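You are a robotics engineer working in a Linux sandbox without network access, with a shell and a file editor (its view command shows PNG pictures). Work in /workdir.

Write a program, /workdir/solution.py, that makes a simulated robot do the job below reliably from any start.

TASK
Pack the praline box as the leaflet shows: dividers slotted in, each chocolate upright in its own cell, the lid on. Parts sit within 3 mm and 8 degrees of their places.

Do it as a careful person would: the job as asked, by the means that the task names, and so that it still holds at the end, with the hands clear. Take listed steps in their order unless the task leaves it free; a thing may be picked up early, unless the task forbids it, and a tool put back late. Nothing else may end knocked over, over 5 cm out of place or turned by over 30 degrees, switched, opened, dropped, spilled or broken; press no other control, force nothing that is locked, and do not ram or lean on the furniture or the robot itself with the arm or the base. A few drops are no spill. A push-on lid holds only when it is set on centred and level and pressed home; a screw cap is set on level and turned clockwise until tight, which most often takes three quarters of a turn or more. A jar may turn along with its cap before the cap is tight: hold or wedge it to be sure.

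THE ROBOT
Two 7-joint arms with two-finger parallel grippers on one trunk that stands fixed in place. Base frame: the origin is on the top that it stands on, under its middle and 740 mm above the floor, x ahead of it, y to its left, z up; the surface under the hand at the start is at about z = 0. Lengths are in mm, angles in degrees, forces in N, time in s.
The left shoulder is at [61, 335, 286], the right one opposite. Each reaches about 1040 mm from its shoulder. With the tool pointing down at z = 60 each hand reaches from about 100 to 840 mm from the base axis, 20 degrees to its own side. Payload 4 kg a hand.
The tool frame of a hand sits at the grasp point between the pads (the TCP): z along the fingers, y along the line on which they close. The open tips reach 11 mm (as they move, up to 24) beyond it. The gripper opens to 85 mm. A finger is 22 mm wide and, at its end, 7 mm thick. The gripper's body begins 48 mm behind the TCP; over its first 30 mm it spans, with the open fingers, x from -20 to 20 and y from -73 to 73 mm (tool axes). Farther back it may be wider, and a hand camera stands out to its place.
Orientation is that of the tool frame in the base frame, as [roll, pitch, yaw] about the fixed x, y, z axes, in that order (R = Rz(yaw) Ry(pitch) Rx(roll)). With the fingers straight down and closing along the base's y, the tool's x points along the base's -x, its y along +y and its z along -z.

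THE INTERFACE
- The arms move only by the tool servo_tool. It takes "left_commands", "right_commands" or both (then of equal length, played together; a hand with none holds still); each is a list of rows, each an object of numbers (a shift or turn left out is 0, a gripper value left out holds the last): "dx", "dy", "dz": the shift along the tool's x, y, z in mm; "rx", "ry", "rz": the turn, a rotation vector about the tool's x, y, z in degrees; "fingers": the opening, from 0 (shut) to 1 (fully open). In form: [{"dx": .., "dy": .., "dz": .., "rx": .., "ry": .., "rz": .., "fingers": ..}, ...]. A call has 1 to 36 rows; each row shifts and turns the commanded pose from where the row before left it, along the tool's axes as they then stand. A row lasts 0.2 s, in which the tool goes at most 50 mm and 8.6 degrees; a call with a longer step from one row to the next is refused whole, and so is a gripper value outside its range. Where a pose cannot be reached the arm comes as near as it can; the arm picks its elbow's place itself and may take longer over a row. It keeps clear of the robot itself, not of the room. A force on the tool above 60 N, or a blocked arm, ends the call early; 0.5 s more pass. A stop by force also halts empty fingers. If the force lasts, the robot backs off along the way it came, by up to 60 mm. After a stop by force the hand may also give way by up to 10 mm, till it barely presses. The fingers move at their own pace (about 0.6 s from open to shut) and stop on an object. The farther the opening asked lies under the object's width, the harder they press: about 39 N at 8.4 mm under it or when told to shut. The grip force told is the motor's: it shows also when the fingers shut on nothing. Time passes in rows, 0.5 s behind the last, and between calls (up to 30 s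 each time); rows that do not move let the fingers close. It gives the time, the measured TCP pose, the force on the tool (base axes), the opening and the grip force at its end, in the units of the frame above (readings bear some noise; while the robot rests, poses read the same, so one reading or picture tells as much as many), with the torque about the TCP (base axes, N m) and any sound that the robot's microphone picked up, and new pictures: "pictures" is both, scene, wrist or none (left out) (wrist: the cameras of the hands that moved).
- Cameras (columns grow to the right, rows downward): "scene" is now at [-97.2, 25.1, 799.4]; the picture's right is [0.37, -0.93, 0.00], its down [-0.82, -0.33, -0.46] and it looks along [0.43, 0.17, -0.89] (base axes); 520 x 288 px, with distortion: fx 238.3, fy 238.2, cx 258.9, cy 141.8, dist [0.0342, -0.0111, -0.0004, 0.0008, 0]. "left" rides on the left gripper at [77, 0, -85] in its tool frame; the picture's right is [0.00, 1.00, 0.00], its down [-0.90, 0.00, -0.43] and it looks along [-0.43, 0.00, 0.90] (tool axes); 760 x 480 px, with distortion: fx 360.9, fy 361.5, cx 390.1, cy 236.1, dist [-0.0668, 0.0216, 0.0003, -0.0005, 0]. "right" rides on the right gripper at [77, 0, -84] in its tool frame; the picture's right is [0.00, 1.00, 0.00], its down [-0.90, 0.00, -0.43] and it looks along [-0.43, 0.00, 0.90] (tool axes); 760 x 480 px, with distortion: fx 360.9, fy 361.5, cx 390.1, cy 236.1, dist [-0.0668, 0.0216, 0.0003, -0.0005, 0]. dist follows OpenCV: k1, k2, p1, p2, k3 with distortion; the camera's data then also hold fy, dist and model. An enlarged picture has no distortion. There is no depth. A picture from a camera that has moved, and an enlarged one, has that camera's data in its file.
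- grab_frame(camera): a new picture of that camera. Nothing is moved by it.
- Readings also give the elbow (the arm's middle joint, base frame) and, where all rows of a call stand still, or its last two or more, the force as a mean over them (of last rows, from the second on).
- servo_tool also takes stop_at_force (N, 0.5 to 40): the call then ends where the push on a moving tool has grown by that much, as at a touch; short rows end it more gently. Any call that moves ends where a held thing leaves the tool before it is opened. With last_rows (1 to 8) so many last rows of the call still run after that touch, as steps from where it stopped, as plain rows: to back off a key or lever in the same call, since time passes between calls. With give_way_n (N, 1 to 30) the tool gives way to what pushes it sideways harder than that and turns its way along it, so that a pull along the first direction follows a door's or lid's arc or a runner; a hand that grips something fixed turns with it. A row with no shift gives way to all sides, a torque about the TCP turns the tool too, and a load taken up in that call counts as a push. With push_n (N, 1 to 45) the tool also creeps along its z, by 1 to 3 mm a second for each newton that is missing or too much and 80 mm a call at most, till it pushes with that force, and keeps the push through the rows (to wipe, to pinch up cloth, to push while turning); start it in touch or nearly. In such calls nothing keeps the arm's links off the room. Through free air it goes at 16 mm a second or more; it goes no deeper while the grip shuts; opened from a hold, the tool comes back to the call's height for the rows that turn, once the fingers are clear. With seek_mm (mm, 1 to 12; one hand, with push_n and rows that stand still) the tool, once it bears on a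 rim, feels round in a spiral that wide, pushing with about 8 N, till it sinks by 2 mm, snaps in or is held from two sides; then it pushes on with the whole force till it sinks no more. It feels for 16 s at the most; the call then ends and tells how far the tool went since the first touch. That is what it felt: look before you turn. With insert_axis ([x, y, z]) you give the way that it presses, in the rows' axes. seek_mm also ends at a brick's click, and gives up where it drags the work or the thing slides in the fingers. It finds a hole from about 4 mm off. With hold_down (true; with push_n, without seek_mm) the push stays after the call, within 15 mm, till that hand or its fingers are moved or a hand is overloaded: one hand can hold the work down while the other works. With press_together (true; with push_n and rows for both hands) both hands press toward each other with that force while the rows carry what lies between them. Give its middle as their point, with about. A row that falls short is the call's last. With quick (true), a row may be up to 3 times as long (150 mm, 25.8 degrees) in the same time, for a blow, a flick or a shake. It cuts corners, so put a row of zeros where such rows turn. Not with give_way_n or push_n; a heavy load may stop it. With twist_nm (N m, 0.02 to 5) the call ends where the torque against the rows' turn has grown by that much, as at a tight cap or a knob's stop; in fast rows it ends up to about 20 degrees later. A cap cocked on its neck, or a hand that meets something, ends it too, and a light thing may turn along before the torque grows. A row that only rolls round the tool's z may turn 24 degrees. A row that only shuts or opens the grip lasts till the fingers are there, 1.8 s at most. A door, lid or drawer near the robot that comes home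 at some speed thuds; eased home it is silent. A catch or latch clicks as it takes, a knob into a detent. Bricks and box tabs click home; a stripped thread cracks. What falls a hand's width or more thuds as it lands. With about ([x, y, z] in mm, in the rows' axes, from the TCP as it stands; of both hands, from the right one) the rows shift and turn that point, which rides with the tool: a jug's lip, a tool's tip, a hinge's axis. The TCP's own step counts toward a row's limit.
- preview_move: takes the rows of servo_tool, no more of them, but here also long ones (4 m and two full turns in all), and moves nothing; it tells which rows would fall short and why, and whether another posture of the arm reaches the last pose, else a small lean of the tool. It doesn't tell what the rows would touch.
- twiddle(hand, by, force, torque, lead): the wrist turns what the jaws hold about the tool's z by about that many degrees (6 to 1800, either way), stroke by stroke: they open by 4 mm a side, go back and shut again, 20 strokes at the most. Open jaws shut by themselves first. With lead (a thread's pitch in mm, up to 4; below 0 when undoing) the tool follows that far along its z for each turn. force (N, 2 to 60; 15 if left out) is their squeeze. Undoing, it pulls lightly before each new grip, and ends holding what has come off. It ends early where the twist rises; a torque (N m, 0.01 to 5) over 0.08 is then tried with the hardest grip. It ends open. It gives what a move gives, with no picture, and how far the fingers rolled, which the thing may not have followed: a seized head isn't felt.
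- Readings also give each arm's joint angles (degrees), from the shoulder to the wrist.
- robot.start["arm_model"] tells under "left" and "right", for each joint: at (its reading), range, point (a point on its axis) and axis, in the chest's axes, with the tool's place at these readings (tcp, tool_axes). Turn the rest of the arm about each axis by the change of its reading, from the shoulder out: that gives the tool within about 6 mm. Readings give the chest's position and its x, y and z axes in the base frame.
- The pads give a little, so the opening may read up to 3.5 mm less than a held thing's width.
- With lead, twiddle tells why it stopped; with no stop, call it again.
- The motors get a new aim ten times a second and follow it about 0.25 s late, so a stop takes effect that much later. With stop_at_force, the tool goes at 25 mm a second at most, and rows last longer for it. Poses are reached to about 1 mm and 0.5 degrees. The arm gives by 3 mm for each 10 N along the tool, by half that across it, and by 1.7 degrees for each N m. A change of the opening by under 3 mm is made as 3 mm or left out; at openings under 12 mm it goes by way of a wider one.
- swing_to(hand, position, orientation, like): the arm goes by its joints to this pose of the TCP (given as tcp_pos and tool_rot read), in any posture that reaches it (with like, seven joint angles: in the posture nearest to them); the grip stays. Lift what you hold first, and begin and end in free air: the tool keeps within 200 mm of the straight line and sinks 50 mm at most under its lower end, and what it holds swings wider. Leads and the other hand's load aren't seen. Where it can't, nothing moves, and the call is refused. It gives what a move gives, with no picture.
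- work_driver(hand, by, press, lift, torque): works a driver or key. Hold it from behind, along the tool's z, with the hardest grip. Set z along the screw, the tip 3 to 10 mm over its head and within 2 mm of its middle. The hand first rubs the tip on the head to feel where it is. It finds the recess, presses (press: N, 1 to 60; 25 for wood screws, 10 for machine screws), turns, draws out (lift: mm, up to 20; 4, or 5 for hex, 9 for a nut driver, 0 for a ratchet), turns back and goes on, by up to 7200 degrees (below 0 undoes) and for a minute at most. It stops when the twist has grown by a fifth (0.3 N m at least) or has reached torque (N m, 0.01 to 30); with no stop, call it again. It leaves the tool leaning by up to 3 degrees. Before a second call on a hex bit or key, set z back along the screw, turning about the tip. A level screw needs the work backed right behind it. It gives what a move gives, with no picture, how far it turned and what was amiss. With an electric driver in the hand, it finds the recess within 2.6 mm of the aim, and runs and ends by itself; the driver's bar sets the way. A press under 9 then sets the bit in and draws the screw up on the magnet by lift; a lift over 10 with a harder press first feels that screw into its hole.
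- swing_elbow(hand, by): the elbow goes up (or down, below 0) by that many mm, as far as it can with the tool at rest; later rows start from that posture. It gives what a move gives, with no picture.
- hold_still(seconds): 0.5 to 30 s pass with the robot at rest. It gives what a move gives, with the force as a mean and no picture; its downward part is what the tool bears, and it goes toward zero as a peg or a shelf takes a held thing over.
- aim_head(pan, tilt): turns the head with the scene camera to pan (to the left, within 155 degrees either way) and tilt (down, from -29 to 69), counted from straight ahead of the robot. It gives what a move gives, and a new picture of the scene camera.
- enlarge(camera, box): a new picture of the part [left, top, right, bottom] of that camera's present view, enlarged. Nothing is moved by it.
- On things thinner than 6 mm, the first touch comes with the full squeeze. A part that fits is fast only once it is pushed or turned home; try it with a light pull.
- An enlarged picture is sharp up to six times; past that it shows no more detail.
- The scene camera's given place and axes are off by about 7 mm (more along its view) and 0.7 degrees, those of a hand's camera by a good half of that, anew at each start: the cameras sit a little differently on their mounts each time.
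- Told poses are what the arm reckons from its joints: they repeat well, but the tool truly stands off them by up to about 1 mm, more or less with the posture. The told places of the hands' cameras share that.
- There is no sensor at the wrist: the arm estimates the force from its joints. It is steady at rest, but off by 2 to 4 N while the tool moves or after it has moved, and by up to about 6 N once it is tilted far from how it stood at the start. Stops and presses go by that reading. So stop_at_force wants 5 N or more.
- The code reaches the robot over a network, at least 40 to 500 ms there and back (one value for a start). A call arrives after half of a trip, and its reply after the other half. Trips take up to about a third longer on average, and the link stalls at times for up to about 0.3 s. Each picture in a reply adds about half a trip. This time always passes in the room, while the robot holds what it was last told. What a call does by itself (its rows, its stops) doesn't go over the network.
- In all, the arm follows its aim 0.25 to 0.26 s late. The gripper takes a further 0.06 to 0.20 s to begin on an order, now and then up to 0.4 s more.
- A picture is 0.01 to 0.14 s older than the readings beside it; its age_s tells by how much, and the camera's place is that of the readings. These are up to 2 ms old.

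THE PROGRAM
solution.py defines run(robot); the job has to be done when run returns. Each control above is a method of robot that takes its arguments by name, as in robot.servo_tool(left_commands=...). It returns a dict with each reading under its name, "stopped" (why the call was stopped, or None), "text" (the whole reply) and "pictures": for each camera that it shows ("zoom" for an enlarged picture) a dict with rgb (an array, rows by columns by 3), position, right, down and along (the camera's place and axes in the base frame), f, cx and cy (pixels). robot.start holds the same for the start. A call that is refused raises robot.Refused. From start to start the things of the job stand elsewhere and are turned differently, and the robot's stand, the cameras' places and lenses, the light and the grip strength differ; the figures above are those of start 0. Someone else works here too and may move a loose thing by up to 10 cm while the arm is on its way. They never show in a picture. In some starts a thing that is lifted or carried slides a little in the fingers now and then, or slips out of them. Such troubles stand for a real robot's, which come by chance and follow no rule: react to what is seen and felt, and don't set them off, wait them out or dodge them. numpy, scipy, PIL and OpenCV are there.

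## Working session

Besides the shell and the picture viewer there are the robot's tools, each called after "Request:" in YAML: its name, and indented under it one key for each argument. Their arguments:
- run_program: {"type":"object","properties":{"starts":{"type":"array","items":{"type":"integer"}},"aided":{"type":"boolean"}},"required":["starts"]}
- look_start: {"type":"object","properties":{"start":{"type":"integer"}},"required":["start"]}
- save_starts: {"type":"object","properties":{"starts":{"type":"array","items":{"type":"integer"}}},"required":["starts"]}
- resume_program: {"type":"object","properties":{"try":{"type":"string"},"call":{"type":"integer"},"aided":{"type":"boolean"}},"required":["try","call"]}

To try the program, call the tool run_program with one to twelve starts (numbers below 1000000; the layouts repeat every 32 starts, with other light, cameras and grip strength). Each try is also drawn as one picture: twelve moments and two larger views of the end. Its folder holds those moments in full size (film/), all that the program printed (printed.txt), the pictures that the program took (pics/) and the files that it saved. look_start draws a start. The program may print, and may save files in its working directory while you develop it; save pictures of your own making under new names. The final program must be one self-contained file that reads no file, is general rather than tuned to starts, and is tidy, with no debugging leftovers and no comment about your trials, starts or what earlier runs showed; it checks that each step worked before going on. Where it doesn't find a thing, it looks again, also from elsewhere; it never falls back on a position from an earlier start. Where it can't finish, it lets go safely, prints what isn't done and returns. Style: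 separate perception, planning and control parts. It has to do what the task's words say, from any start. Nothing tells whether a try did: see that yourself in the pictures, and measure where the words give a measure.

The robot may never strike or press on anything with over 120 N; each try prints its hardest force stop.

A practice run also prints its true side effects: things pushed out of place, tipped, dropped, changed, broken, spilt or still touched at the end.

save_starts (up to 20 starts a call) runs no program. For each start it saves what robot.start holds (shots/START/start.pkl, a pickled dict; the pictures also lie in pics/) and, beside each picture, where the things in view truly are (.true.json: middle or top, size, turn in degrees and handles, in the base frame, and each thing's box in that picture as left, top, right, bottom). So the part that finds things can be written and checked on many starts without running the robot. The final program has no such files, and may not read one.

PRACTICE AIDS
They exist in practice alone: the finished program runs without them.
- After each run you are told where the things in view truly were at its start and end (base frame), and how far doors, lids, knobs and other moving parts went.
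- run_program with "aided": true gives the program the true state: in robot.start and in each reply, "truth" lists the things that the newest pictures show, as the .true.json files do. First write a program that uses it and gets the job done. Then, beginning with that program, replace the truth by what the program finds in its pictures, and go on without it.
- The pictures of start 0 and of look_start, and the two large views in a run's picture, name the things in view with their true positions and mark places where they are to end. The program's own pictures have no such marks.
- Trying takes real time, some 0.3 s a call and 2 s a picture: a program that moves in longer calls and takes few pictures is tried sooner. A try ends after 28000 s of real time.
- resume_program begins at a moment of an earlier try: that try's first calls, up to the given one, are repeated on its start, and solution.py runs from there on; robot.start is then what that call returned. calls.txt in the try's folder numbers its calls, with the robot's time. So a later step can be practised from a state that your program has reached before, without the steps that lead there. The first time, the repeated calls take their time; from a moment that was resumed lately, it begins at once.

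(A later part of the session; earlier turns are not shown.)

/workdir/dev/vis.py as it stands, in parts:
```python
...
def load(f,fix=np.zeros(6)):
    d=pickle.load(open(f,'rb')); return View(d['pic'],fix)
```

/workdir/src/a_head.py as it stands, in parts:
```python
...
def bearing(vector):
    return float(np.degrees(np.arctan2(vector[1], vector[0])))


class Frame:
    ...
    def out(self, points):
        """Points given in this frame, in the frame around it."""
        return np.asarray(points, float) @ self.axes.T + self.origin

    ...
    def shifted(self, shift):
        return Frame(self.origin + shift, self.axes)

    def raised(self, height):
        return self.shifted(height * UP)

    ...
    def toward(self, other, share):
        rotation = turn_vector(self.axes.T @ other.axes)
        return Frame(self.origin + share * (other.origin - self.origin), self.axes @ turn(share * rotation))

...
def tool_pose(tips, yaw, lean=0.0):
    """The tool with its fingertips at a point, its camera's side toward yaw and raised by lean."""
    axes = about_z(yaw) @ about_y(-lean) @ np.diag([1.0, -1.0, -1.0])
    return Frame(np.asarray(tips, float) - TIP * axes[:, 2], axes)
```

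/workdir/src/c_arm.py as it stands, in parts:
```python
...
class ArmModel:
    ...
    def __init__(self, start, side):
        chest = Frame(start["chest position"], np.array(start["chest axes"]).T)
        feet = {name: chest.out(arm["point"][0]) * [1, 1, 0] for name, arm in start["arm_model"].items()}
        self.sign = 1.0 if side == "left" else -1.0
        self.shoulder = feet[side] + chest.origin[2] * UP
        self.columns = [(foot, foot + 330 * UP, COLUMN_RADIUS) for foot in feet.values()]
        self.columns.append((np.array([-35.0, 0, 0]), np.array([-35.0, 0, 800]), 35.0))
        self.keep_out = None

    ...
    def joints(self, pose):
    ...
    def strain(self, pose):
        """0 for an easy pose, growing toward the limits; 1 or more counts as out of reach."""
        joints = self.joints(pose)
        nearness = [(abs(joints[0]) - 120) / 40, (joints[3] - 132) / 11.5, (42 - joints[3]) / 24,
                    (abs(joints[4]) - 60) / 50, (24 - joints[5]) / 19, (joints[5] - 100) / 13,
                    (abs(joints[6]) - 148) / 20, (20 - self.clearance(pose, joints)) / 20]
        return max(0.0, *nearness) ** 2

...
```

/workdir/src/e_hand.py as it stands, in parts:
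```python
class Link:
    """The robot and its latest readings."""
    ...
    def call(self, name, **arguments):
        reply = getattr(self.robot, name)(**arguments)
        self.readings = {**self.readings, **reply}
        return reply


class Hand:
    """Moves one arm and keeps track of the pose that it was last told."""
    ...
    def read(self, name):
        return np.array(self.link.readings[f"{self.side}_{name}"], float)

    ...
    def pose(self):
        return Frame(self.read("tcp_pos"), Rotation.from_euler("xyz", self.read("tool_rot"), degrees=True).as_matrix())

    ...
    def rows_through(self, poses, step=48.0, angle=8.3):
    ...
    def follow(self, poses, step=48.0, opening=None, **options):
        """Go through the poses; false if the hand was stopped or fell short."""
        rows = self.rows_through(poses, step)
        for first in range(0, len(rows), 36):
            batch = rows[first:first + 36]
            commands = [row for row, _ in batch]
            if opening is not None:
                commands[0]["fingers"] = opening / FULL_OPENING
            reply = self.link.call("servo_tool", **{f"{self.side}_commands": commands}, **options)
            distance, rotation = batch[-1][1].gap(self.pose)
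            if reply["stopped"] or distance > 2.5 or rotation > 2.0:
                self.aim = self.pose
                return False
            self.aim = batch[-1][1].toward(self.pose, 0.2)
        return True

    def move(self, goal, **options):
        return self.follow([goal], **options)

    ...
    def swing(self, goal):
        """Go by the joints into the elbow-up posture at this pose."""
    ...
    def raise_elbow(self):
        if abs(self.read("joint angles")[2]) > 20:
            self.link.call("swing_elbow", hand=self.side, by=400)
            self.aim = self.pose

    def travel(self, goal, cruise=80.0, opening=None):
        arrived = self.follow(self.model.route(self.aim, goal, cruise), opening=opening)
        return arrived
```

Request:
run_program:
  starts: [4]
  aided: true

```text
start 4: the program ran to its end; ended at 109 s after 50 calls; force stops 0; side effects: none; picture: runs/012_start4/film.png
truly, at the start (base frame, mm): long divider strip middle [159.0, 318.0, 22.0], turned -82.0 degrees; long divider strip middle [192.0, 323.0, 22.0], turned -82.0 degrees; short divider strip middle [225.0, 328.0, 22.0], turned -82.0 degrees; short divider strip middle [257.0, 333.0, 22.0], turned -82.0 degrees; ribboned lid middle [359.0, 348.0, 38.0], turned -82.0 degrees; cherry bonbon middle [261.0, -226.0, 16.0], turned -64.0 degrees; pistachio praline middle [330.0, -370.0, 16.0], turned -24.0 degrees; white truffle middle [296.0, -298.0, 16.0], turned 16.0 degrees; hazelnut praline middle [368.0, -264.0, 16.0], turned 56.0 degrees; foil bonbon middle [402.0, -336.0, 16.0], turned 96.0 degrees; hazelnut praline middle [333.0, -191.0, 16.0], turned 136.0 degrees; white truffle middle [232.0, -328.0, 16.0], turned 176.0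 degrees; pistachio praline middle [267.0, -400.0, 16.0], turned -144.0 degrees; cherry bonbon middle [198.0, -256.0, 16.0], turned -104.0 degrees; praline leaflet middle [622.0, 18.0, 133.0], turned -91.0 degrees; praline box middle [325.0, 35.0, 34.0], turned -90.0 degrees
truly, at the end (base frame, mm): long divider strip middle [159.0, 318.0, 22.0], turned -82.0 degrees; long divider strip middle [192.0, 323.0, 22.0], turned -82.0 degrees; short divider strip middle [225.0, 328.0, 22.0], turned -82.0 degrees; short divider strip middle [257.0, 333.0, 22.0], turned -82.0 degrees; ribboned lid middle [359.0, 348.0, 38.0], turned -82.0 degrees; cherry bonbon middle [261.0, -226.0, 16.0], turned -64.0 degrees; pistachio praline middle [330.0, -370.0, 16.0], turned -24.0 degrees; white truffle middle [296.0, -298.0, 16.0], turned 16.0 degrees; hazelnut praline middle [368.0, -264.0, 16.0], turned 56.0 degrees; foil bonbon middle [402.0, -336.0, 16.0], turned 96.0 degrees; hazelnut praline middle [333.0, -191.0, 16.0], turned 136.0 degrees; white truffle middle [232.0, -328.0, 16.0], turned 176.0 degrees; pistachio praline middle [267.0, -400.0, 16.0], turned -144.0 degrees; cherry bonbon middle [198.0, -256.0, 16.0], turned -104.0 degrees; praline box middle [325.0, 36.0, 34.0], turned -90.0 degrees; packing jig middle [325.0, 35.0, 13.0], turned -90.0 degrees
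an 0.00 w 27.7 F [-0.1 -0.4  1. ] J [ 46.  43. -18.  95.  17.  45. -71.] stopped in row 9 (right hand): the force on the tool changed by as much as was asked; the commanded pose now lies on the row's line, as far along as the tool got
(0, 53, 0) t 65.1 tips [325.1   87.54  44.8 ] yaw -0.20 lean 0.00 w 27.7 F [-0.1  0.2  1.2] J [ 47.  43. -17.  94.  16.  46. -72.] stopped in row 10 (right hand): the force on the tool changed by as much as was asked; the commanded pose now lies on the row's line, as far along as the tool got
(0, 48, 45) t 72.8 tips [325.29  83.09  26.1 ] yaw 45.00 lean 0.30 w 27.7 F [-0.9 -0.5  1. ] J [ 40.  46. -27.  96.  28.  44. -36.] None
(0, 51, 45) t 78.0 tips [325.26  85.91  40.4 ] yaw 45.00 lean 0.30 w 27.7 F [ 0.  -1.5  1.6] J [ 40.  45. -29.  95.  28.  47. -36.] stopped in row 13 (right hand): the force on the tool changed by as much as was asked; the commanded pose now lies on the row's line, as far along as the tool got
(0, 53, 45) t 82.5 tips [324.9  88.3  44. ] yaw 45.00 lean -0.00 w 27.7 F [ 0.6 -1.   1.9] J [ 40.  45. -29.  94.  27.  48. -35.] stopped in row 10 (right hand): the force on the tool changed by as much as was asked; the commanded pose now lies on the row's line, as far along as the tool got
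(0, 55, 45) t 86.8 tips [325.13  90.24  50.6 ] yaw 45.00 lean -0.40 w 27.7 F [ 1.8 -1.   2.2] J [ 40.  45. -29.  93.  27.  50. -34.] stopped in row 8 (right hand): the force on the tool changed by as much as was asked; the commanded pose now lies on the row's line, as far along as the tool got
(0, 57, 90) t 94.5 tips [324.86  92.2   24.9 ] yaw 90.00 lean 0.00 w 27.7 F [ 0.2 -0.5  1.5] J [ 36.  50. -37.  94.  38.  49.   1.] None
(0, 60, 90) t 101.0 tips [324.86  94.9   25.6 ] yaw 90.00 lean 0.00 w 27.7 F [-0.1 -0.5 -0.6] J [ 36.  50. -38.  94.  39.  50.   0.] None
(0, 62, 90) t 106.2 tips [324.76  97.64  40.6 ] yaw 90.00 lean 0.10 w 27.7 F [-1.3 -0.3  0.7] J [ 35.  49. -39.  92.  37.  52.   2.] stopped in row 14 (right hand): the force on the tool changed by as much as was asked; the commanded pose now lies on the row's line, as far along as the tool got
[('praline box', [325.0, 36.0, 34.0], -90.0, 0), ('packing jig', [325.0, 35.0, 13.0], -90.0, 0)]
elbow t 109.2 tips [324.96  97.14  60.1 ] yaw 90.00 lean 0.10 w 27.7 F [ 0.2 -0.2  0.1] J [ 46.  42. -19.  92.  16.  48.  18.] None
time: 109.2
left_tcp_pos: [200.3, 680.1, 373.4]
left_tool_rot: [-179.9, 0.0, 70.2]
left_ft_force: [-0.9, -0.7, 1.2]
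left_ft_torque: [0.23, -0.09, -0.0
```

```bash
cd /workdir; cut -c1-150 runs/012_start4/printed.txt | head -16
```

```text
 t 1.0 tips [ 410.08 -356.8   377.4 ] yaw -180.00 lean -0.20 w 85.1 F [-0.5  1.2 -1.1] J [114. -35.  73.  86.  34. 103. 144.] None
 t 2.2 tips [536.9   79.16 377.3 ] yaw 180.00 lean 0.00 w 85.1 F [-2.3 -0.4 -0.6] J [ 18.  36. -26.  42.  15. 104. 144.] None
True
 t 11.0 tips [ 199.58 -680.3   350.1 ] yaw -69.90 lean 0.30 w 85.1 F [-0.1 -0.3  0. ] J [-64.   8.   6.  85.  -1.  86.  -0.] None
True
 t 19.2 tips [200.06 680.21 350.6 ] yaw 69.70 lean 0.00 w 85.1 F [-1.  -1.6  0.6] J [-64.   8.   6.  85.  -1.  87.  -0.] None
True
 t 25.5 tips [325.62  80.14  71.6 ] yaw -0.10 lean -0.20 w 27.7 F [ 0.7 -1.9  0. ] J [ 40.  41. -26.  94.  22.  50. -76.] None
elbow t 26.7 tips [325.32  79.88  71.5 ] yaw -0.10 lean -0.20 w 27.7 F [ 1.2 -0.6 -0.7] J [ 44.  40. -21.  95.  17.  49. -72.] None
time: 26.7
left_tcp_pos: [200.4, 680.1, 373.4]
left_tool_rot: [-179.9, 0.0, 70.2]
left_ft_force: [-1.0, -0.8, 1.4]
left_ft_torque: [0.24, -0.08, -0.03
(0, 44, 0) t 32.5 tips [325.22  78.48  26.9 ] yaw -0.10 lean -0.20 w 27.7 F [ 0.  -1.1 -0.3] J [ 45.  44. -19.  97.  19.  42. -73.] None
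(0, 46, 0) t 39.3 tips [325.2  79.8  30.4] yaw -0.10 lean 0.00 w 27.7 F [-0.4 -1.2 -0.5] J [ 46.  44. -18.  96.  18.  43. -73.] stopped in row 21 (rig
```

```bash
cd /workdir; grep '^(0' runs/012_start4/printed.txt | cut -c1-125
```

```text
(0, 44, 0) t 32.5 tips [325.22  78.48  26.9 ] yaw -0.10 lean -0.20 w 27.7 F [ 0.  -1.1 -0.3] J [ 45.  44. -19.  97.  19.  42.
(0, 46, 0) t 39.3 tips [325.2  79.8  30.4] yaw -0.10 lean 0.00 w 27.7 F [-0.4 -1.2 -0.5] J [ 46.  44. -18.  96.  18.  43. -73
(0, 47, 0) t 45.3 tips [325.2  83.1  35. ] yaw 0.30 lean -0.00 w 27.7 F [-0.2  0.6  1.1] J [ 46.  43. -18.  96.  18.  44. -72
(0, 48, 0) t 50.3 tips [325.2  83.   41.2] yaw -0.20 lean -0.00 w 27.7 F [ 1.2 -1.4  1.3] J [ 46.  43. -18.  95.  17.  44. -7
(0, 49, 0) t 56.1 tips [325.1   83.84  34.9 ] yaw -0.10 lean 0.00 w 27.7 F [ 1.1 -2.6  1.1] J [ 46.  43. -17.  96.  17.  44. 
(0, 51, 0) t 60.5 tips [324.9   86.34  44.7 ] yaw 0.30 lean 0.00 w 27.7 F [-0.1 -0.4  1. ] J [ 46.  43. -18.  95.  17.  45. -
(0, 53, 0) t 65.1 tips [325.1   87.54  44.8 ] yaw -0.20 lean 0.00 w 27.7 F [-0.1  0.2  1.2] J [ 47.  43. -17.  94.  16.  46. 
(0, 48, 45) t 72.8 tips [325.29  83.09  26.1 ] yaw 45.00 lean 0.30 w 27.7 F [-0.9 -0.5  1. ] J [ 40.  46. -27.  96.  28.  44.
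(0, 51, 45) t 78.0 tips [325.26  85.91  40.4 ] yaw 45.00 lean 0.30 w 27.7 F [ 0.  -1.5  1.6] J [ 40.  45. -29.  95.  28.  47.
(0, 53, 45) t 82.5 tips [324.9  88.3  44. ] yaw 45.00 lean -0.00 w 27.7 F [ 0.6 -1.   1.9] J [ 40.  45. -29.  94.  27.  48. -
(0, 55, 45) t 86.8 tips [325.13  90.24  50.6 ] yaw 45.00 lean -0.40 w 27.7 F [ 1.8 -1.   2.2] J [ 40.  45. -29.  93.  27.  50
(0, 57, 90) t 94.5 tips [324.86  92.2   24.9 ] yaw 90.00 lean 0.00 w 27.7 F [ 0.2 -0.5  1.5] J [ 36.  50. -37.  94.  38.  49.
(0, 60, 90) t 101.0 tips [324.86  94.9   25.6 ] yaw 90.00 lean 0.00 w 27.7 F [-0.1 -0.5 -0.6] J [ 36.  50. -38.  94.  39.  50
(0, 62, 90) t 106.2 tips [324.76  97.64  40.6 ] yaw 90.00 lean 0.10 w 27.7 F [-1.3 -0.3  0.7] J [ 35.  49. -39.  92.  37.  52
```

```bash
cd /workdir; python3 - <<'E'
s=open('src/e_hand.py').read()
s=s.replace('''        rows = self.rows_through(poses, step)
''','''        start, rows = self.aim, self.rows_through(poses, step)
''')
s=s.replace('''            if reply["stopped"] or distance > 2.5 or rotation > 2.0:
''','''            if reply["stopped"] and "row's line" in reply["stopped"] and len(poses) == 1:
                line = poses[0].origin - start.origin
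                self.aim = start.toward(poses[0], (self.pose.origin - start.origin) @ line / (line @ line))
                return False
            if reply["stopped"] or distance > 3.0 or rotation > 2.0:
''')
s=s.replace("self.aim = batch[-1][1].toward(self.pose, 0.2)","self.aim = batch[-1][1].toward(self.pose, 0.1)")
s=s.replace("[2]) > 20:","[2]) > 35:")
open('src/e_hand.py','w').write(s)
E
cat > dev/x10.py <<'E'
import pickle
np.set_printoptions(suppress=True,precision=2,linewidth=200)
CAM=np.array([77,0,-85.])
def look_pose(point,distance,yaw,lean):
    p=tool_pose([0,0,0],yaw,lean); d=np.array([-np.sin(np.radians(16)),0,np.cos(np.radians(16))])
    return p.shifted(point-p.out(CAM+distance*d))
def run(robot):
    link=Link(robot); L=Hand(link,'left',robot.start); R=Hand(link,'right',robot.start)
    D=[]; T={}
    def snap(h,tag):
        o=link.call('grab_frame',camera=h.side)
        D.append(dict(tag=tag,side=h.side,pic=o['pictures'][h.side],tool=(h.pose.origin,h.pose.axes),width=h.width,truth=o['truth']))
        for t in o['truth']: T[(t['name'],*t['centre'])]=t
    park=lambda h: tool_pose([200,h.model.sign*660,320],h.model.sign*60)
    def go(h,p,**k):
        ok=h.travel(p,**k); h.raise_elbow()
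        if not ok: print('FAIL',h.side,p.tips,p.yaw,p.lean,h.read('joint angles'),h.model.joints(p),link.readings['stopped'])
    for h in (R,L): h.move(h.aim.raised(380-h.aim.origin[2]))
    for h in (R,L):
        if not h.swing(park(h)): print('swing failed',h.side)
    for h in (R,L):
        for x,y in [(170,550),(340,550),(340,190),(170,190)]:
            go(h,tool_pose([x,h.model.sign*y,310],0,13)); snap(h,'survey')
        go(h,park(h))
    find=lambda n:[np.array(t['centre']+[t['yaw']]) for t in T.values() if n in t['name']]
    box=find('praline box')[0]
    jobs=[]
    for h in (R,L):
        az=bearing(box[:3]-h.model.shoulder)
        for dy,dist in [(-100,175),(-50,280),(0,175),(50,280),(100,175)]:
            p=min((look_pose(np.r_[box[:2],50],dist,az+dy,l) for l in (-15,-8,0,8,15)),key=lambda p:h.model.strain(p)+.002*abs(p.lean-8))
            jobs.append((h,p,'calib',85))
    def best(c,z,yaws,leans):
        return min(((h,tool_pose([c[0],c[1],z],y,l)) for h in (L,R) for y in yaws for l in leans),key=lambda a:a[0].model.strain(a[1].raised(-40))+.01*abs(a[1].lean))
    for c in find('long')[1:]+find('short')[:1]: jobs.append((*best(c,70,[c[3],c[3]+180],[-20,-10,0,10,20]),'strip',40))
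    for c in find('lid'): jobs.append((*best(c,110,[c[3],c[3]+180],[-10,0,10]),'lid',85))
    for c in find('white')+find('foil')+find('hazel')[:1]: jobs.append((*best(c,70,range(0,360,30),[-20,-10,0,10,20]),'choc',50))
    for h in (R,L):
        for g,p,tag,w in jobs:
            if g is h: go(h,p,opening=w,cruise=100); snap(h,tag)
        go(h,park(h),cruise=100)
    pickle.dump((D,list(T.values())),open('data.pkl','wb'))
E
cat src/a_head.py src/c_arm.py src/e_hand.py dev/x10.py > solution.py; python3 -c "import solution"
```

```text
(no output)
```

Request:
run_program:
  starts: [1,2,9,16,25,27]
  aided: true

```text
start 1: the program ran to its end; ended at 148 s after 64 calls; force stops 0; side effects: none; picture: runs/013_start1/film.png
truly, at the start (base frame, mm): long divider strip middle [110.0, 625.0, 22.0], turned -110.0 degrees; long divider strip middle [141.0, 613.0, 22.0], turned -110.0 degrees; short divider strip middle [172.0, 602.0, 22.0], turned -110.0 degrees; short divider strip middle [203.0, 591.0, 22.0], turned -110.0 degrees; ribboned lid middle [300.0, 555.0, 38.0], turned -110.0 degrees; cherry bonbon middle [217.0, -15.0, 16.0], turned -77.0 degrees; pistachio praline middle [252.0, -171.0, 16.0], turned -37.0 degrees; white truffle middle [234.0, -93.0, 16.0], turned 3.0 degrees; hazelnut praline middle [312.0, -75.0, 16.0], turned 43.0 degrees; foil bonbon middle [330.0, -153.0, 16.0], turned 83.0 degrees; hazelnut praline middle [295.0, 3.0, 16.0], turned 123.0 degrees; white truffle middle [166.0, -108.0, 16.0], turned 163.0 degrees; pistachio praline middle [184.0, -186.0, 16.0], turned -157.0 degrees; cherry bonbon middle [148.0, -30.0, 16.0], turned -117.0 degrees; praline box middle [275.0, 235.0, 34.0], turned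 -90.0 degrees; praline leaflet middle [550.0, 238.0, 133.0], turned -91.0 degrees
truly, at the end (base frame, mm): ribboned lid middle [300.0, 555.0, 38.0], turned -110.0 degrees; cherry bonbon middle [217.0, -15.0, 16.0], turned -77.0 degrees; pistachio praline middle [252.0, -171.0, 16.0], turned -37.0 degrees; white truffle middle [234.0, -93.0, 16.0], turned 3.0 degrees; hazelnut praline middle [312.0, -75.0, 16.0], turned 43.0 degrees; foil bonbon middle [330.0, -153.0, 16.0], turned 83.0 degrees; hazelnut praline middle [295.0, 3.0, 16.0], turned 123.0 degrees; white truffle middle [166.0, -108.0, 16.0], turned 163.0 degrees; pistachio praline middle [184.0, -186.0, 16.0], turned -157.0 degrees; cherry bonbon middle [148.0, -30.0, 16.0], turned -117.0 degrees; divider board middle [235.0, 579.0, 10.0], turned -110.0 degrees; mould cup board middle [295.0, -920.0, 10.0], turned -90.0 degrees
FAIL left [340. 190. 310.] 0.0 13.0 [ -9.5  -9.  -35.4 109.1   0.4  66.5 -26.3] [ 34.33  -7.97   0.   110.57   7.93  66.81 -36.78] None

start 2: the program ran to its end; ended at 112 s after 63 calls; force stops 0; side effects: none; picture: runs/013_start2/film.png
truly, at the start (base frame, mm): long divider strip middle [136.0, 88.0, 22.0], turned -89.0 degrees; long divider strip middle [169.0, 89.0, 22.0], turned -89.0 degrees; short divider strip middle [202.0, 89.0, 22.0], turned -89.0 degrees; short divider strip middle [235.0, 90.0, 22.0], turned -89.0 degrees; ribboned lid middle [338.0, 92.0, 38.0], turned -89.0 degrees; cherry bonbon middle [318.0, -471.0, 16.0], turned -96.0 degrees; white truffle middle [309.0, -550.0, 16.0], turned -16.0 degrees; hazelnut praline middle [389.0, -559.0, 16.0], turned 24.0 degrees; foil bonbon middle [380.0, -638.0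, 16.0], turned 64.0 degrees; hazelnut praline middle [398.0, -479.0, 16.0], turned 104.0 degrees; white truffle middle [240.0, -542.0, 16.0], turned 144.0 degrees; cherry bonbon middle [249.0, -463.0, 16.0], turned -136.0 degrees; praline leaflet middle [619.0, -178.0, 133.0], turned -92.0 degrees; praline tray middle [329.0, -552.0, 6.0], turned -96.0 degrees; praline box middle [325.0, -215.0, 34.0], turned -90.0 degrees; packing jig middle [325.0, -215.0, 13.0], turned -90.0 degrees
truly, at the end (base frame, mm): long divider strip middle [136.0, 88.0, 22.0], turned -89.0 degrees; long divider strip middle [169.0, 89.0, 22.0], turned -89.0 degrees; short divider strip middle [202.0, 89.0, 22.0], turned -89.0 degrees; short divider strip middle [235.0, 90.0, 22.0], turned -89.0 degrees; ribboned lid middle [338.0, 92.0, 38.0], turned -89.0 degrees; cherry bonbon middle [318.0, -471.0, 16.0], turned -96.0 degrees; pistachio praline middle [300.0, -630.0, 16.0], turned -56.0 degrees; white truffle middle [309.0, -550.0, 16.0], turned -16.0 degrees; hazelnut praline middle [389.0, -559.0, 16.0], turned 24.0 degrees; foil bonbon middle [380.0, -638.0, 16.0], turned 64.0 degrees; hazelnut praline middle [398.0, -479.0, 16.0], turned 104.0 degrees; white truffle middle [240.0, -542.0, 16.0], turned 144.0 degrees; pistachio praline middle [231.0, -622.0, 16.0], turned -176.0 degrees; cherry bonbon middle [249.0, -463.0, 16.0], turned -136.0 degrees; praline tray middle [329.0, -552.0, 6.0], turned -96.0 degrees

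start 9: the program ran to its end; ended at 124 s after 64 calls; force stops 0; side effects: none; picture: runs/013_start9/film.png
truly, at the start (base frame, mm): long divider strip middle [206.0, 61.0, 22.0], turned -84.0 degrees; long divider strip middle [238.0, 65.0, 22.0], turned -84.0 degrees; short divider strip middle [271.0, 68.0, 22.0], turned -84.0 degrees; short divider strip middle [304.0, 72.0, 22.0], turned -84.0 degrees; ribboned lid middle [406.0, 83.0, 38.0], turned -84.0 degrees; cherry bonbon middle [239.0, -475.0, 16.0], turned -83.0 degrees; pistachio praline middle [260.0, -634.0, 16.0], turned -43.0 degrees; white truffle middle [250.0, -555.0, 16.0], turned -3.0 degrees; hazelnut praline middle [329.0, -544.0, 16.0], turned 37.0 degrees; foil bonbon middle [339.0, -624.0, 16.0], turned 77.0 degrees; hazelnut praline middle [319.0, -465.0, 16.0], turned 117.0 degrees; white truffle middle [180.0, -564.0, 16.0], turned 157.0 degrees; pistachio praline middle [191.0, -643.0, 16.0], turned -163.0 degrees; cherry bonbon middle [170.0, -484.0, 16.0], turned -123.0 degrees; praline leaflet middle [622.0, -214.0, 133.0], turned -88.0 degrees; praline tray middle [270.0, -552.0, 6.0], turned -83.0 degrees
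truly, at the end (base frame, mm): long divider strip middle [206.0, 61.0, 22.0], turned -84.0 degrees; long divider strip middle [238.0, 65.0, 22.0], turned -84.0 degrees; short divider strip middle [271.0, 68.0, 22.0], turned -84.0 degrees; short divider strip middle [304.0, 72.0, 22.0], turned -84.0 degrees; ribboned lid middle [406.0, 83.0, 38.0], turned -84.0 degrees; cherry bonbon middle [239.0, -475.0, 16.0], turned -83.0 degrees; pistachio praline middle [260.0, -634.0, 16.0], turned -43.0 degrees; white truffle middle [250.0, -555.0, 16.0], turned -3.0 degrees; hazelnut praline middle [329.0, -544.0, 16.0], turned 37.0 degrees; foil bonbon middle [339.0, -624.0, 16.0], turned 77.0 degrees; hazelnut praline middle [319.0, -465.0, 16.0], turned 117.0 degrees; white truffle middle [180.0, -564.0, 16.0], turned 157.0 degrees; pistachio praline middle [191.0, -643.0, 16.0], turned -163.0 degrees; cherry bonbon middle [170.0, -484.0, 16.0], turned -123.0 degrees; praline tray middle [270.0, -552.0, 6.0], turned -83.0 degrees
FAIL left [200. 660. 320.] 59.99999999999999 0.0 [-40.1   6.3  31.7  94.4  -3.5  80.2  11.9] [-67.04   6.57   0.    92.84   0.    80.6    7.04] None

start 16: the program ran to its end; ended at 113 s after 64 calls; force stops 0; side effects: none; picture: runs/013_start16/film.png
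truly, at the start (base frame, mm): long divider strip middle [130.0, 85.0, 22.0], turned -79.0 degrees; long divider strip middle [162.0, 91.0, 22.0], turned -79.0 degrees; short divider strip middle [195.0, 98.0, 22.0], turned -79.0 degrees; short divider strip middle [227.0, 104.0, 22.0], turned -79.0 degrees; ribboned lid middle [328.0, 125.0, 38.0], turned -79.0 degrees; cherry bonbon middle [298.0, -481.0, 16.0], turned -84.0 degrees; pistachio praline middle [315.0, -640.0, 16.0], turned -44.0 degrees; white truffle middle [306.0, -560.0, 16.0], turned -4.0 degrees; hazelnut praline middle [386.0, -552.0, 16.0], turned 36.0 degrees; foil bonbon middle [395.0, -631.0, 16.0], turned 76.0 degrees; hazelnut praline middle [377.0, -472.0, 16.0], turned 116.0 degrees; white truffle middle [237.0, -568.0, 16.0], turned 156.0 degrees; pistachio praline middle [245.0, -648.0, 16.0], turned -164.0 degrees; cherry bonbon middle [228.0, -489.0, 16.0], turned -124.0 degrees; praline leaflet middle [563.0, -147.0, 133.0], turned -92.0 degrees; praline tray middle [326.0, -558.0, 6.0], turned -84.0 degrees
truly, at the end (base frame, mm): long divider strip middle [130.0, 85.0, 22.0], turned -79.0 degrees; long divider strip middle [162.0, 91.0, 22.0], turned -79.0 degrees; short divider strip middle [195.0, 98.0, 22.0], turned -79.0 degrees; short divider strip middle [227.0, 104.0, 22.0], turned -79.0 degrees; ribboned lid middle [328.0, 125.0, 38.0], turned -79.0 degrees; cherry bonbon middle [304.0, -559.0, 16.0], turned -100.0 degrees; pistachio praline middle [278.0, -716.0, 16.0], turned -61.0 degrees; white truffle middle [290.0, -638.0, 16.0], turned -21.0 degrees; hazelnut praline middle [370.0, -649.0, 16.0], turned 18.0 degrees; foil bonbon middle [358.0, -728.0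, 16.0], turned 59.0 degrees; hazelnut praline middle [383.0, -570.0, 16.0], turned 100.0 degrees; white truffle middle [221.0, -627.0, 16.0], turned 138.0 degrees; pistachio praline middle [207.0, -705.0, 16.0], turned 179.0 degrees; cherry bonbon middle [236.0, -548.0, 16.0], turned -141.0 degrees; praline tray middle [307.0, -648.0, 6.0], turned -102.0 degrees; fountain parts board middle [120.0, 940.0, 10.0], turned -90.0 degrees

start 25: the program ran to its end; ended at 120 s after 63 calls; force stops 0; side effects: none; picture: runs/013_start25/film.png
truly, at the start (base frame, mm): long divider strip middle [147.0, 63.0, 22.0], turned -79.0 degrees; long divider strip middle [179.0, 69.0, 22.0], turned -79.0 degrees; short divider strip middle [212.0, 75.0, 22.0], turned -79.0 degrees; short divider strip middle [244.0, 82.0, 22.0], turned -79.0 degrees; ribboned lid middle [345.0, 101.0, 38.0], turned -79.0 degrees; cherry bonbon middle [266.0, -480.0, 16.0], turned -99.0 degrees; pistachio praline middle [242.0, -638.0, 16.0], turned -59.0 degrees; white truffle middle [254.0, -559.0, 16.0], turned -19.0 degrees; hazelnut praline middle [333.0, -571.0, 16.0], turned 21.0 degrees; foil bonbon middle [321.0, -651.0, 16.0], turned 61.0 degrees; hazelnut praline middle [345.0, -492.0, 16.0], turned 101.0 degrees; white truffle middle [185.0, -549.0, 16.0], turned 141.0 degrees; pistachio praline middle [173.0, -628.0, 16.0], turned -179.0 degrees; cherry bonbon middle [197.0, -470.0, 16.0], turned -139.0 degrees; praline tray middle [274.0, -562.0, 6.0], turned -99.0 degrees; praline leaflet middle [589.0, -267.0, 133.0], turned -93.0 degrees
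truly, at the end (base frame, mm): long divider strip middle [147.0, 63.0, 22.0], turned -79.0 degrees; long divider strip middle [179.0, 69.0, 22.0], turned -79.0 degrees; short divider strip middle [212.0, 75.0, 22.0], turned -79.0 degrees; short divider strip middle [244.0, 82.0, 22.0], turned -79.0 degrees; ribboned lid middle [345.0, 101.0, 38.0], turned -79.0 degrees; cherry bonbon middle [266.0, -480.0, 16.0], turned -99.0 degrees; pistachio praline middle [242.0, -638.0, 16.0], turned -59.0 degrees; white truffle middle [254.0, -559.0, 16.0], turned -19.0 degrees; hazelnut praline middle [333.0, -571.0, 16.0], turned 21.0 degrees; foil bonbon middle [321.0, -651.0, 16.0], turned 61.0 degrees; hazelnut praline middle [345.0, -492.0, 16.0], turned 101.0 degrees; white truffle middle [185.0, -549.0, 16.0], turned 141.0 degrees; pistachio praline middle [173.0, -628.0, 16.0], turned -179.0 degrees; cherry bonbon middle [197.0, -470.0, 16.0], turned -139.0 degrees; praline tray middle [274.0, -562.0, 6.0], turned -99.0 degrees
FAIL left [340. 190. 310.] 0.0 13.0 [ -3.   -8.3 -30.2 109.3   1.6  66.4 -28.1] [ 34.31  -7.97   0.   110.61   7.93  66.77 -36.77] None

start 27: the program ran to its end; ended at 144 s after 65 calls; force stops 0; side effects: none; picture: runs/013_start27/film.png
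truly, at the start (base frame, mm): long divider strip middle [199.0, 406.0, 22.0], turned -79.0 degrees; long divider strip middle [231.0, 413.0, 22.0], turned -79.0 degrees; short divider strip middle [264.0, 419.0, 22.0], turned -79.0 degrees; short divider strip middle [296.0, 426.0, 22.0], turned -79.0 degrees; ribboned lid middle [397.0, 446.0, 38.0], turned -79.0 degrees; cherry bonbon middle [317.0, -60.0, 16.0], turned -91.0 degrees; pistachio praline middle [315.0, -220.0, 16.0], turned -51.0 degrees; white truffle middle [316.0, -140.0, 16.0], turned -11.0 degrees; hazelnut praline middle [396.0, -141.0, 16.0], turned 29.0 degrees; foil bonbon middle [395.0, -221.0, 16.0], turned 69.0 degrees; hazelnut praline middle [397.0, -61.0, 16.0], turned 109.0 degrees; white truffle middle [246.0, -139.0, 16.0], turned 149.0 degrees; pistachio praline middle [245.0, -219.0, 16.0], turned -171.0 degrees; cherry bonbon middle [247.0, -59.0, 16.0], turned -131.0 degrees; praline leaflet middle [618.0, 100.0, 133.0], turned -89.0 degrees; divider board middle [329.0, 432.0, 10.0], turned -79.0 degrees
truly, at the end (base frame, mm): long divider strip middle [199.0, 406.0, 22.0], turned -79.0 degrees; long divider strip middle [231.0, 413.0, 22.0], turned -79.0 degrees; short divider strip middle [264.0, 419.0, 22.0], turned -79.0 degrees; short divider strip middle [296.0, 426.0, 22.0], turned -79.0 degrees; ribboned lid middle [397.0, 446.0, 38.0], turned -79.0 degrees; cherry bonbon middle [317.0, -60.0, 16.0], turned -91.0 degrees; pistachio praline middle [315.0, -220.0, 16.0], turned -51.0 degrees; white truffle middle [316.0, -140.0, 16.0], turned -11.0 degrees; hazelnut praline middle [396.0, -141.0, 16.0], turned 29.0 degrees; foil bonbon middle [395.0, -221.0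, 16.0], turned 69.0 degrees; hazelnut praline middle [397.0, -61.0, 16.0], turned 109.0 degrees; white truffle middle [246.0, -139.0, 16.0], turned 149.0 degrees; pistachio praline middle [245.0, -219.0, 16.0], turned -171.0 degrees; cherry bonbon middle [247.0, -59.0, 16.0], turned -131.0 degrees; divider board middle [329.0, 432.0, 10.0], turned -79.0 degrees
```

```bash
cd /workdir; ls runs
```

```text
002_start1
004_start4
005_start4
006_start4
007_start4
008_start18
009_start18
010_start4
011_start18
012_start4
013_start1
013_start16
013_start2
013_start25
013_start27
013_start9
```

```bash
cd /workdir; cat > dev/ds.py <<'E'
import pickle,glob,numpy as np,cv2
np.set_printoptions(suppress=True,precision=2,linewidth=200)
def dataset(st):
    return pickle.load(open(glob.glob(f'runs/013_start{st}/data.pkl')[0],'rb'))
STARTS=[1,2,9,16,25,27]
def sheet(ims,cols,scale,out='v/a.png'):
    ims=[cv2.resize(np.ascontiguousarray(np.clip(i,0,255).astype(np.uint8)),None,fx=scale,fy=scale,interpolation=cv2.INTER_AREA if scale<1 else cv2.INTER_LINEAR) for i in ims]
    ims=[i if i.ndim==3 else np.dstack([i]*3) for i in ims]
    h=max(i.shape[0] for i in ims); w=max(i.shape[1] for i in ims); rows=-(-len(ims)//cols)
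    S=np.zeros((rows*h,cols*w,3),np.uint8)
    for k,i in enumerate(ims): S[k//cols*h:k//cols*h+i.shape[0],k%cols*w:k%cols*w+i.shape[1]]=i
    cv2.imwrite(out,S[:,:,::-1])
E
python3 - <<'E'
exec(open('dev/ds.py').read())
D,T=dataset(1); E,_=dataset(25)
sheet([d['pic']['rgb'] for d in [D[2],D[3],D[4],D[7],E[0],E[6]]],2,1)
print([(i,d['tag']) for i,d in enumerate(D)])
print(repr(D[2]['pic']['position']),D[2]['pic']['down'].tolist(),D[2]['tool'][0])
E
```

```text
[(0, 'survey'), (1, 'survey'), (2, 'survey'), (3, 'survey'), (4, 'survey'), (5, 'survey'), (6, 'survey'), (7, 'survey'), (8, 'calib'), (9, 'calib'), (10, 'calib'), (11, 'calib'), (12, 'calib'), (13, 'calib'), (14, 'calib'), (15, 'calib'), (16, 'calib'), (17, 'calib'), (18, 'strip'), (19, 'strip'), (20, 'lid'), (21, 'choc'), (22, 'choc'), (23, 'choc'), (24, 'choc')]
array([ 391.4, -189.4,  433.4]) [-0.9763, -0.0018, 0.2165] [ 335.3 -189.8  333.5]
```

View /workdir/v/a.png

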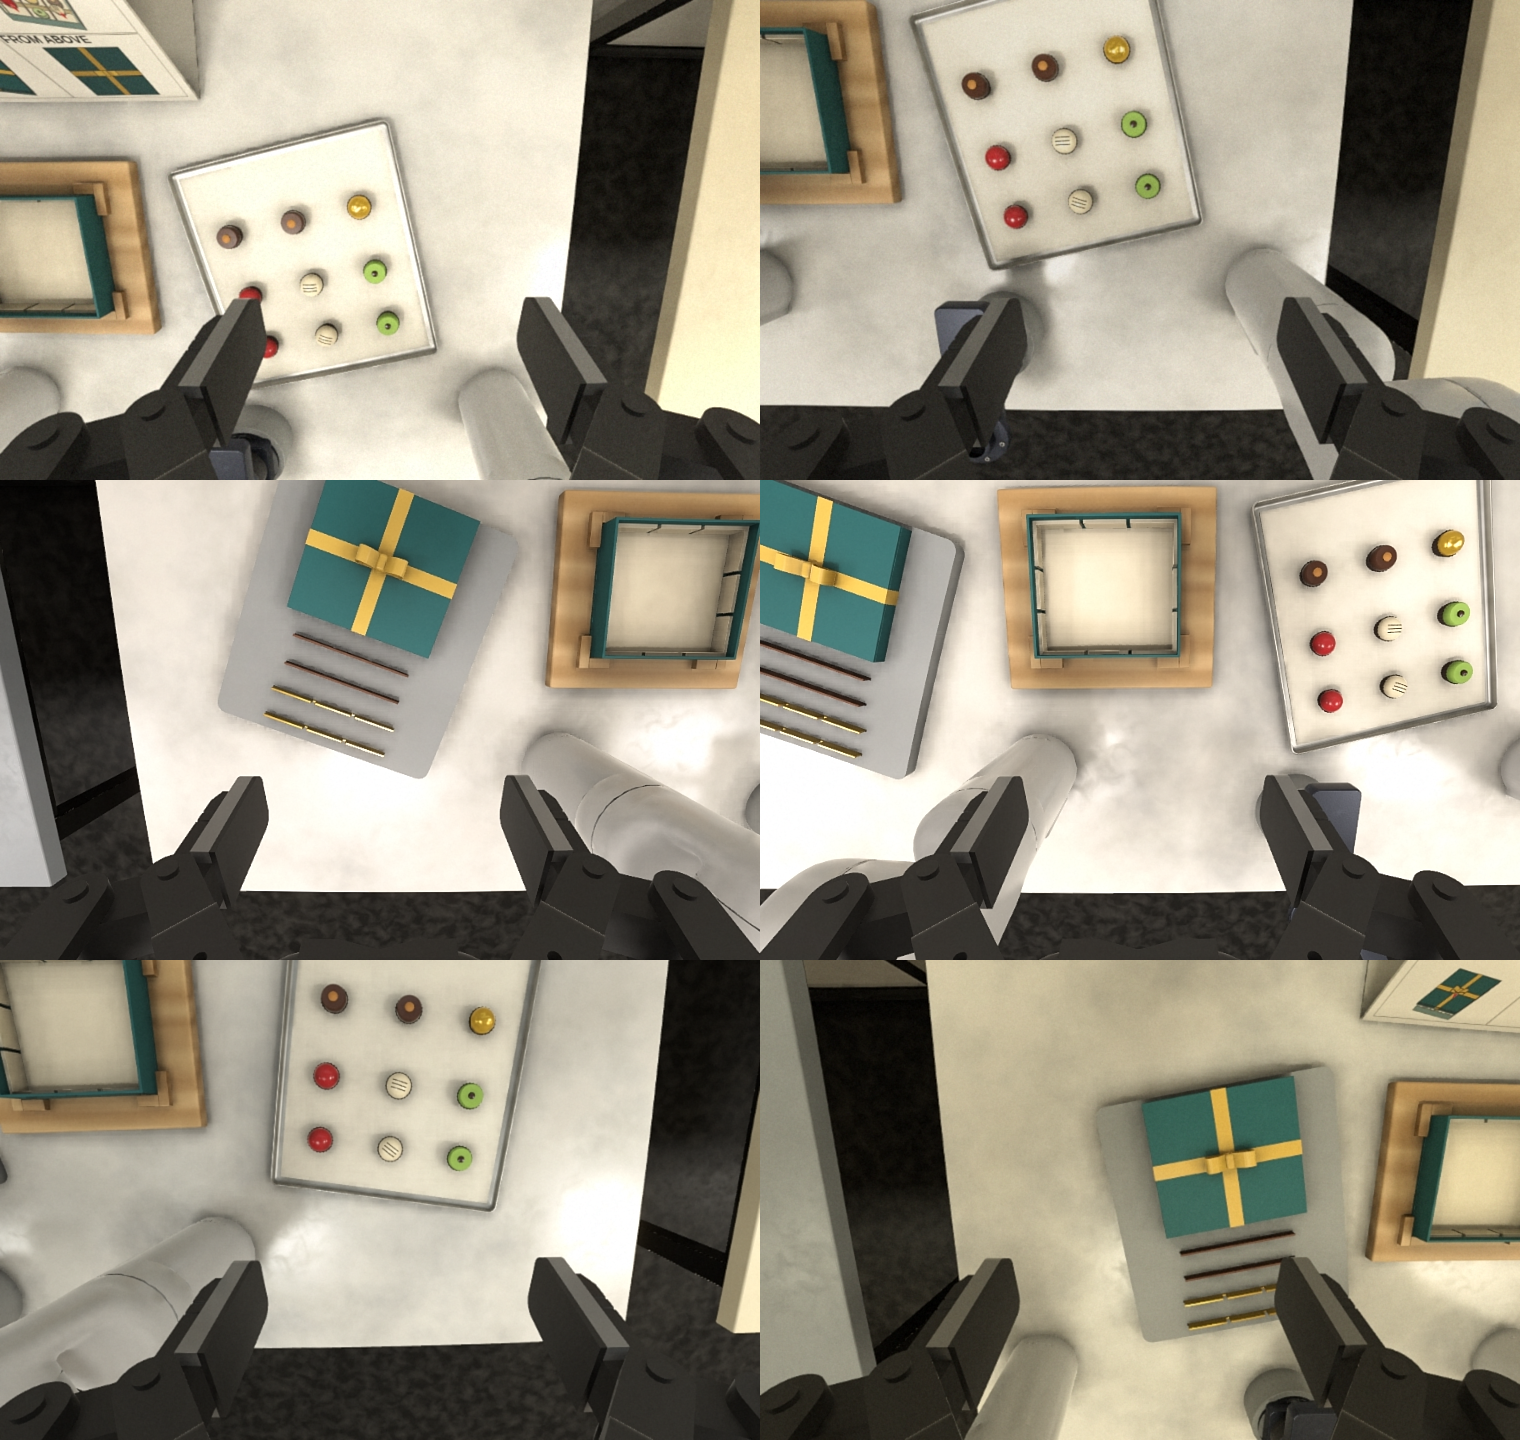

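```bash
cd /workdir; python3 - <<'E'
exec(open('dev/ds.py').read())
D,T=dataset(1); E,_=dataset(25); F,_=dataset(27)
g=lambda D,t:[d['pic']['rgb'] for d in D if d['tag']==t]
sheet([g(D,'strip')[0],g(E,'strip')[1],g(F,'lid')[0],g(D,'choc')[0],g(E,'choc')[2],g(F,'choc')[1]],2,1)
E
```

```text
(no output)
```

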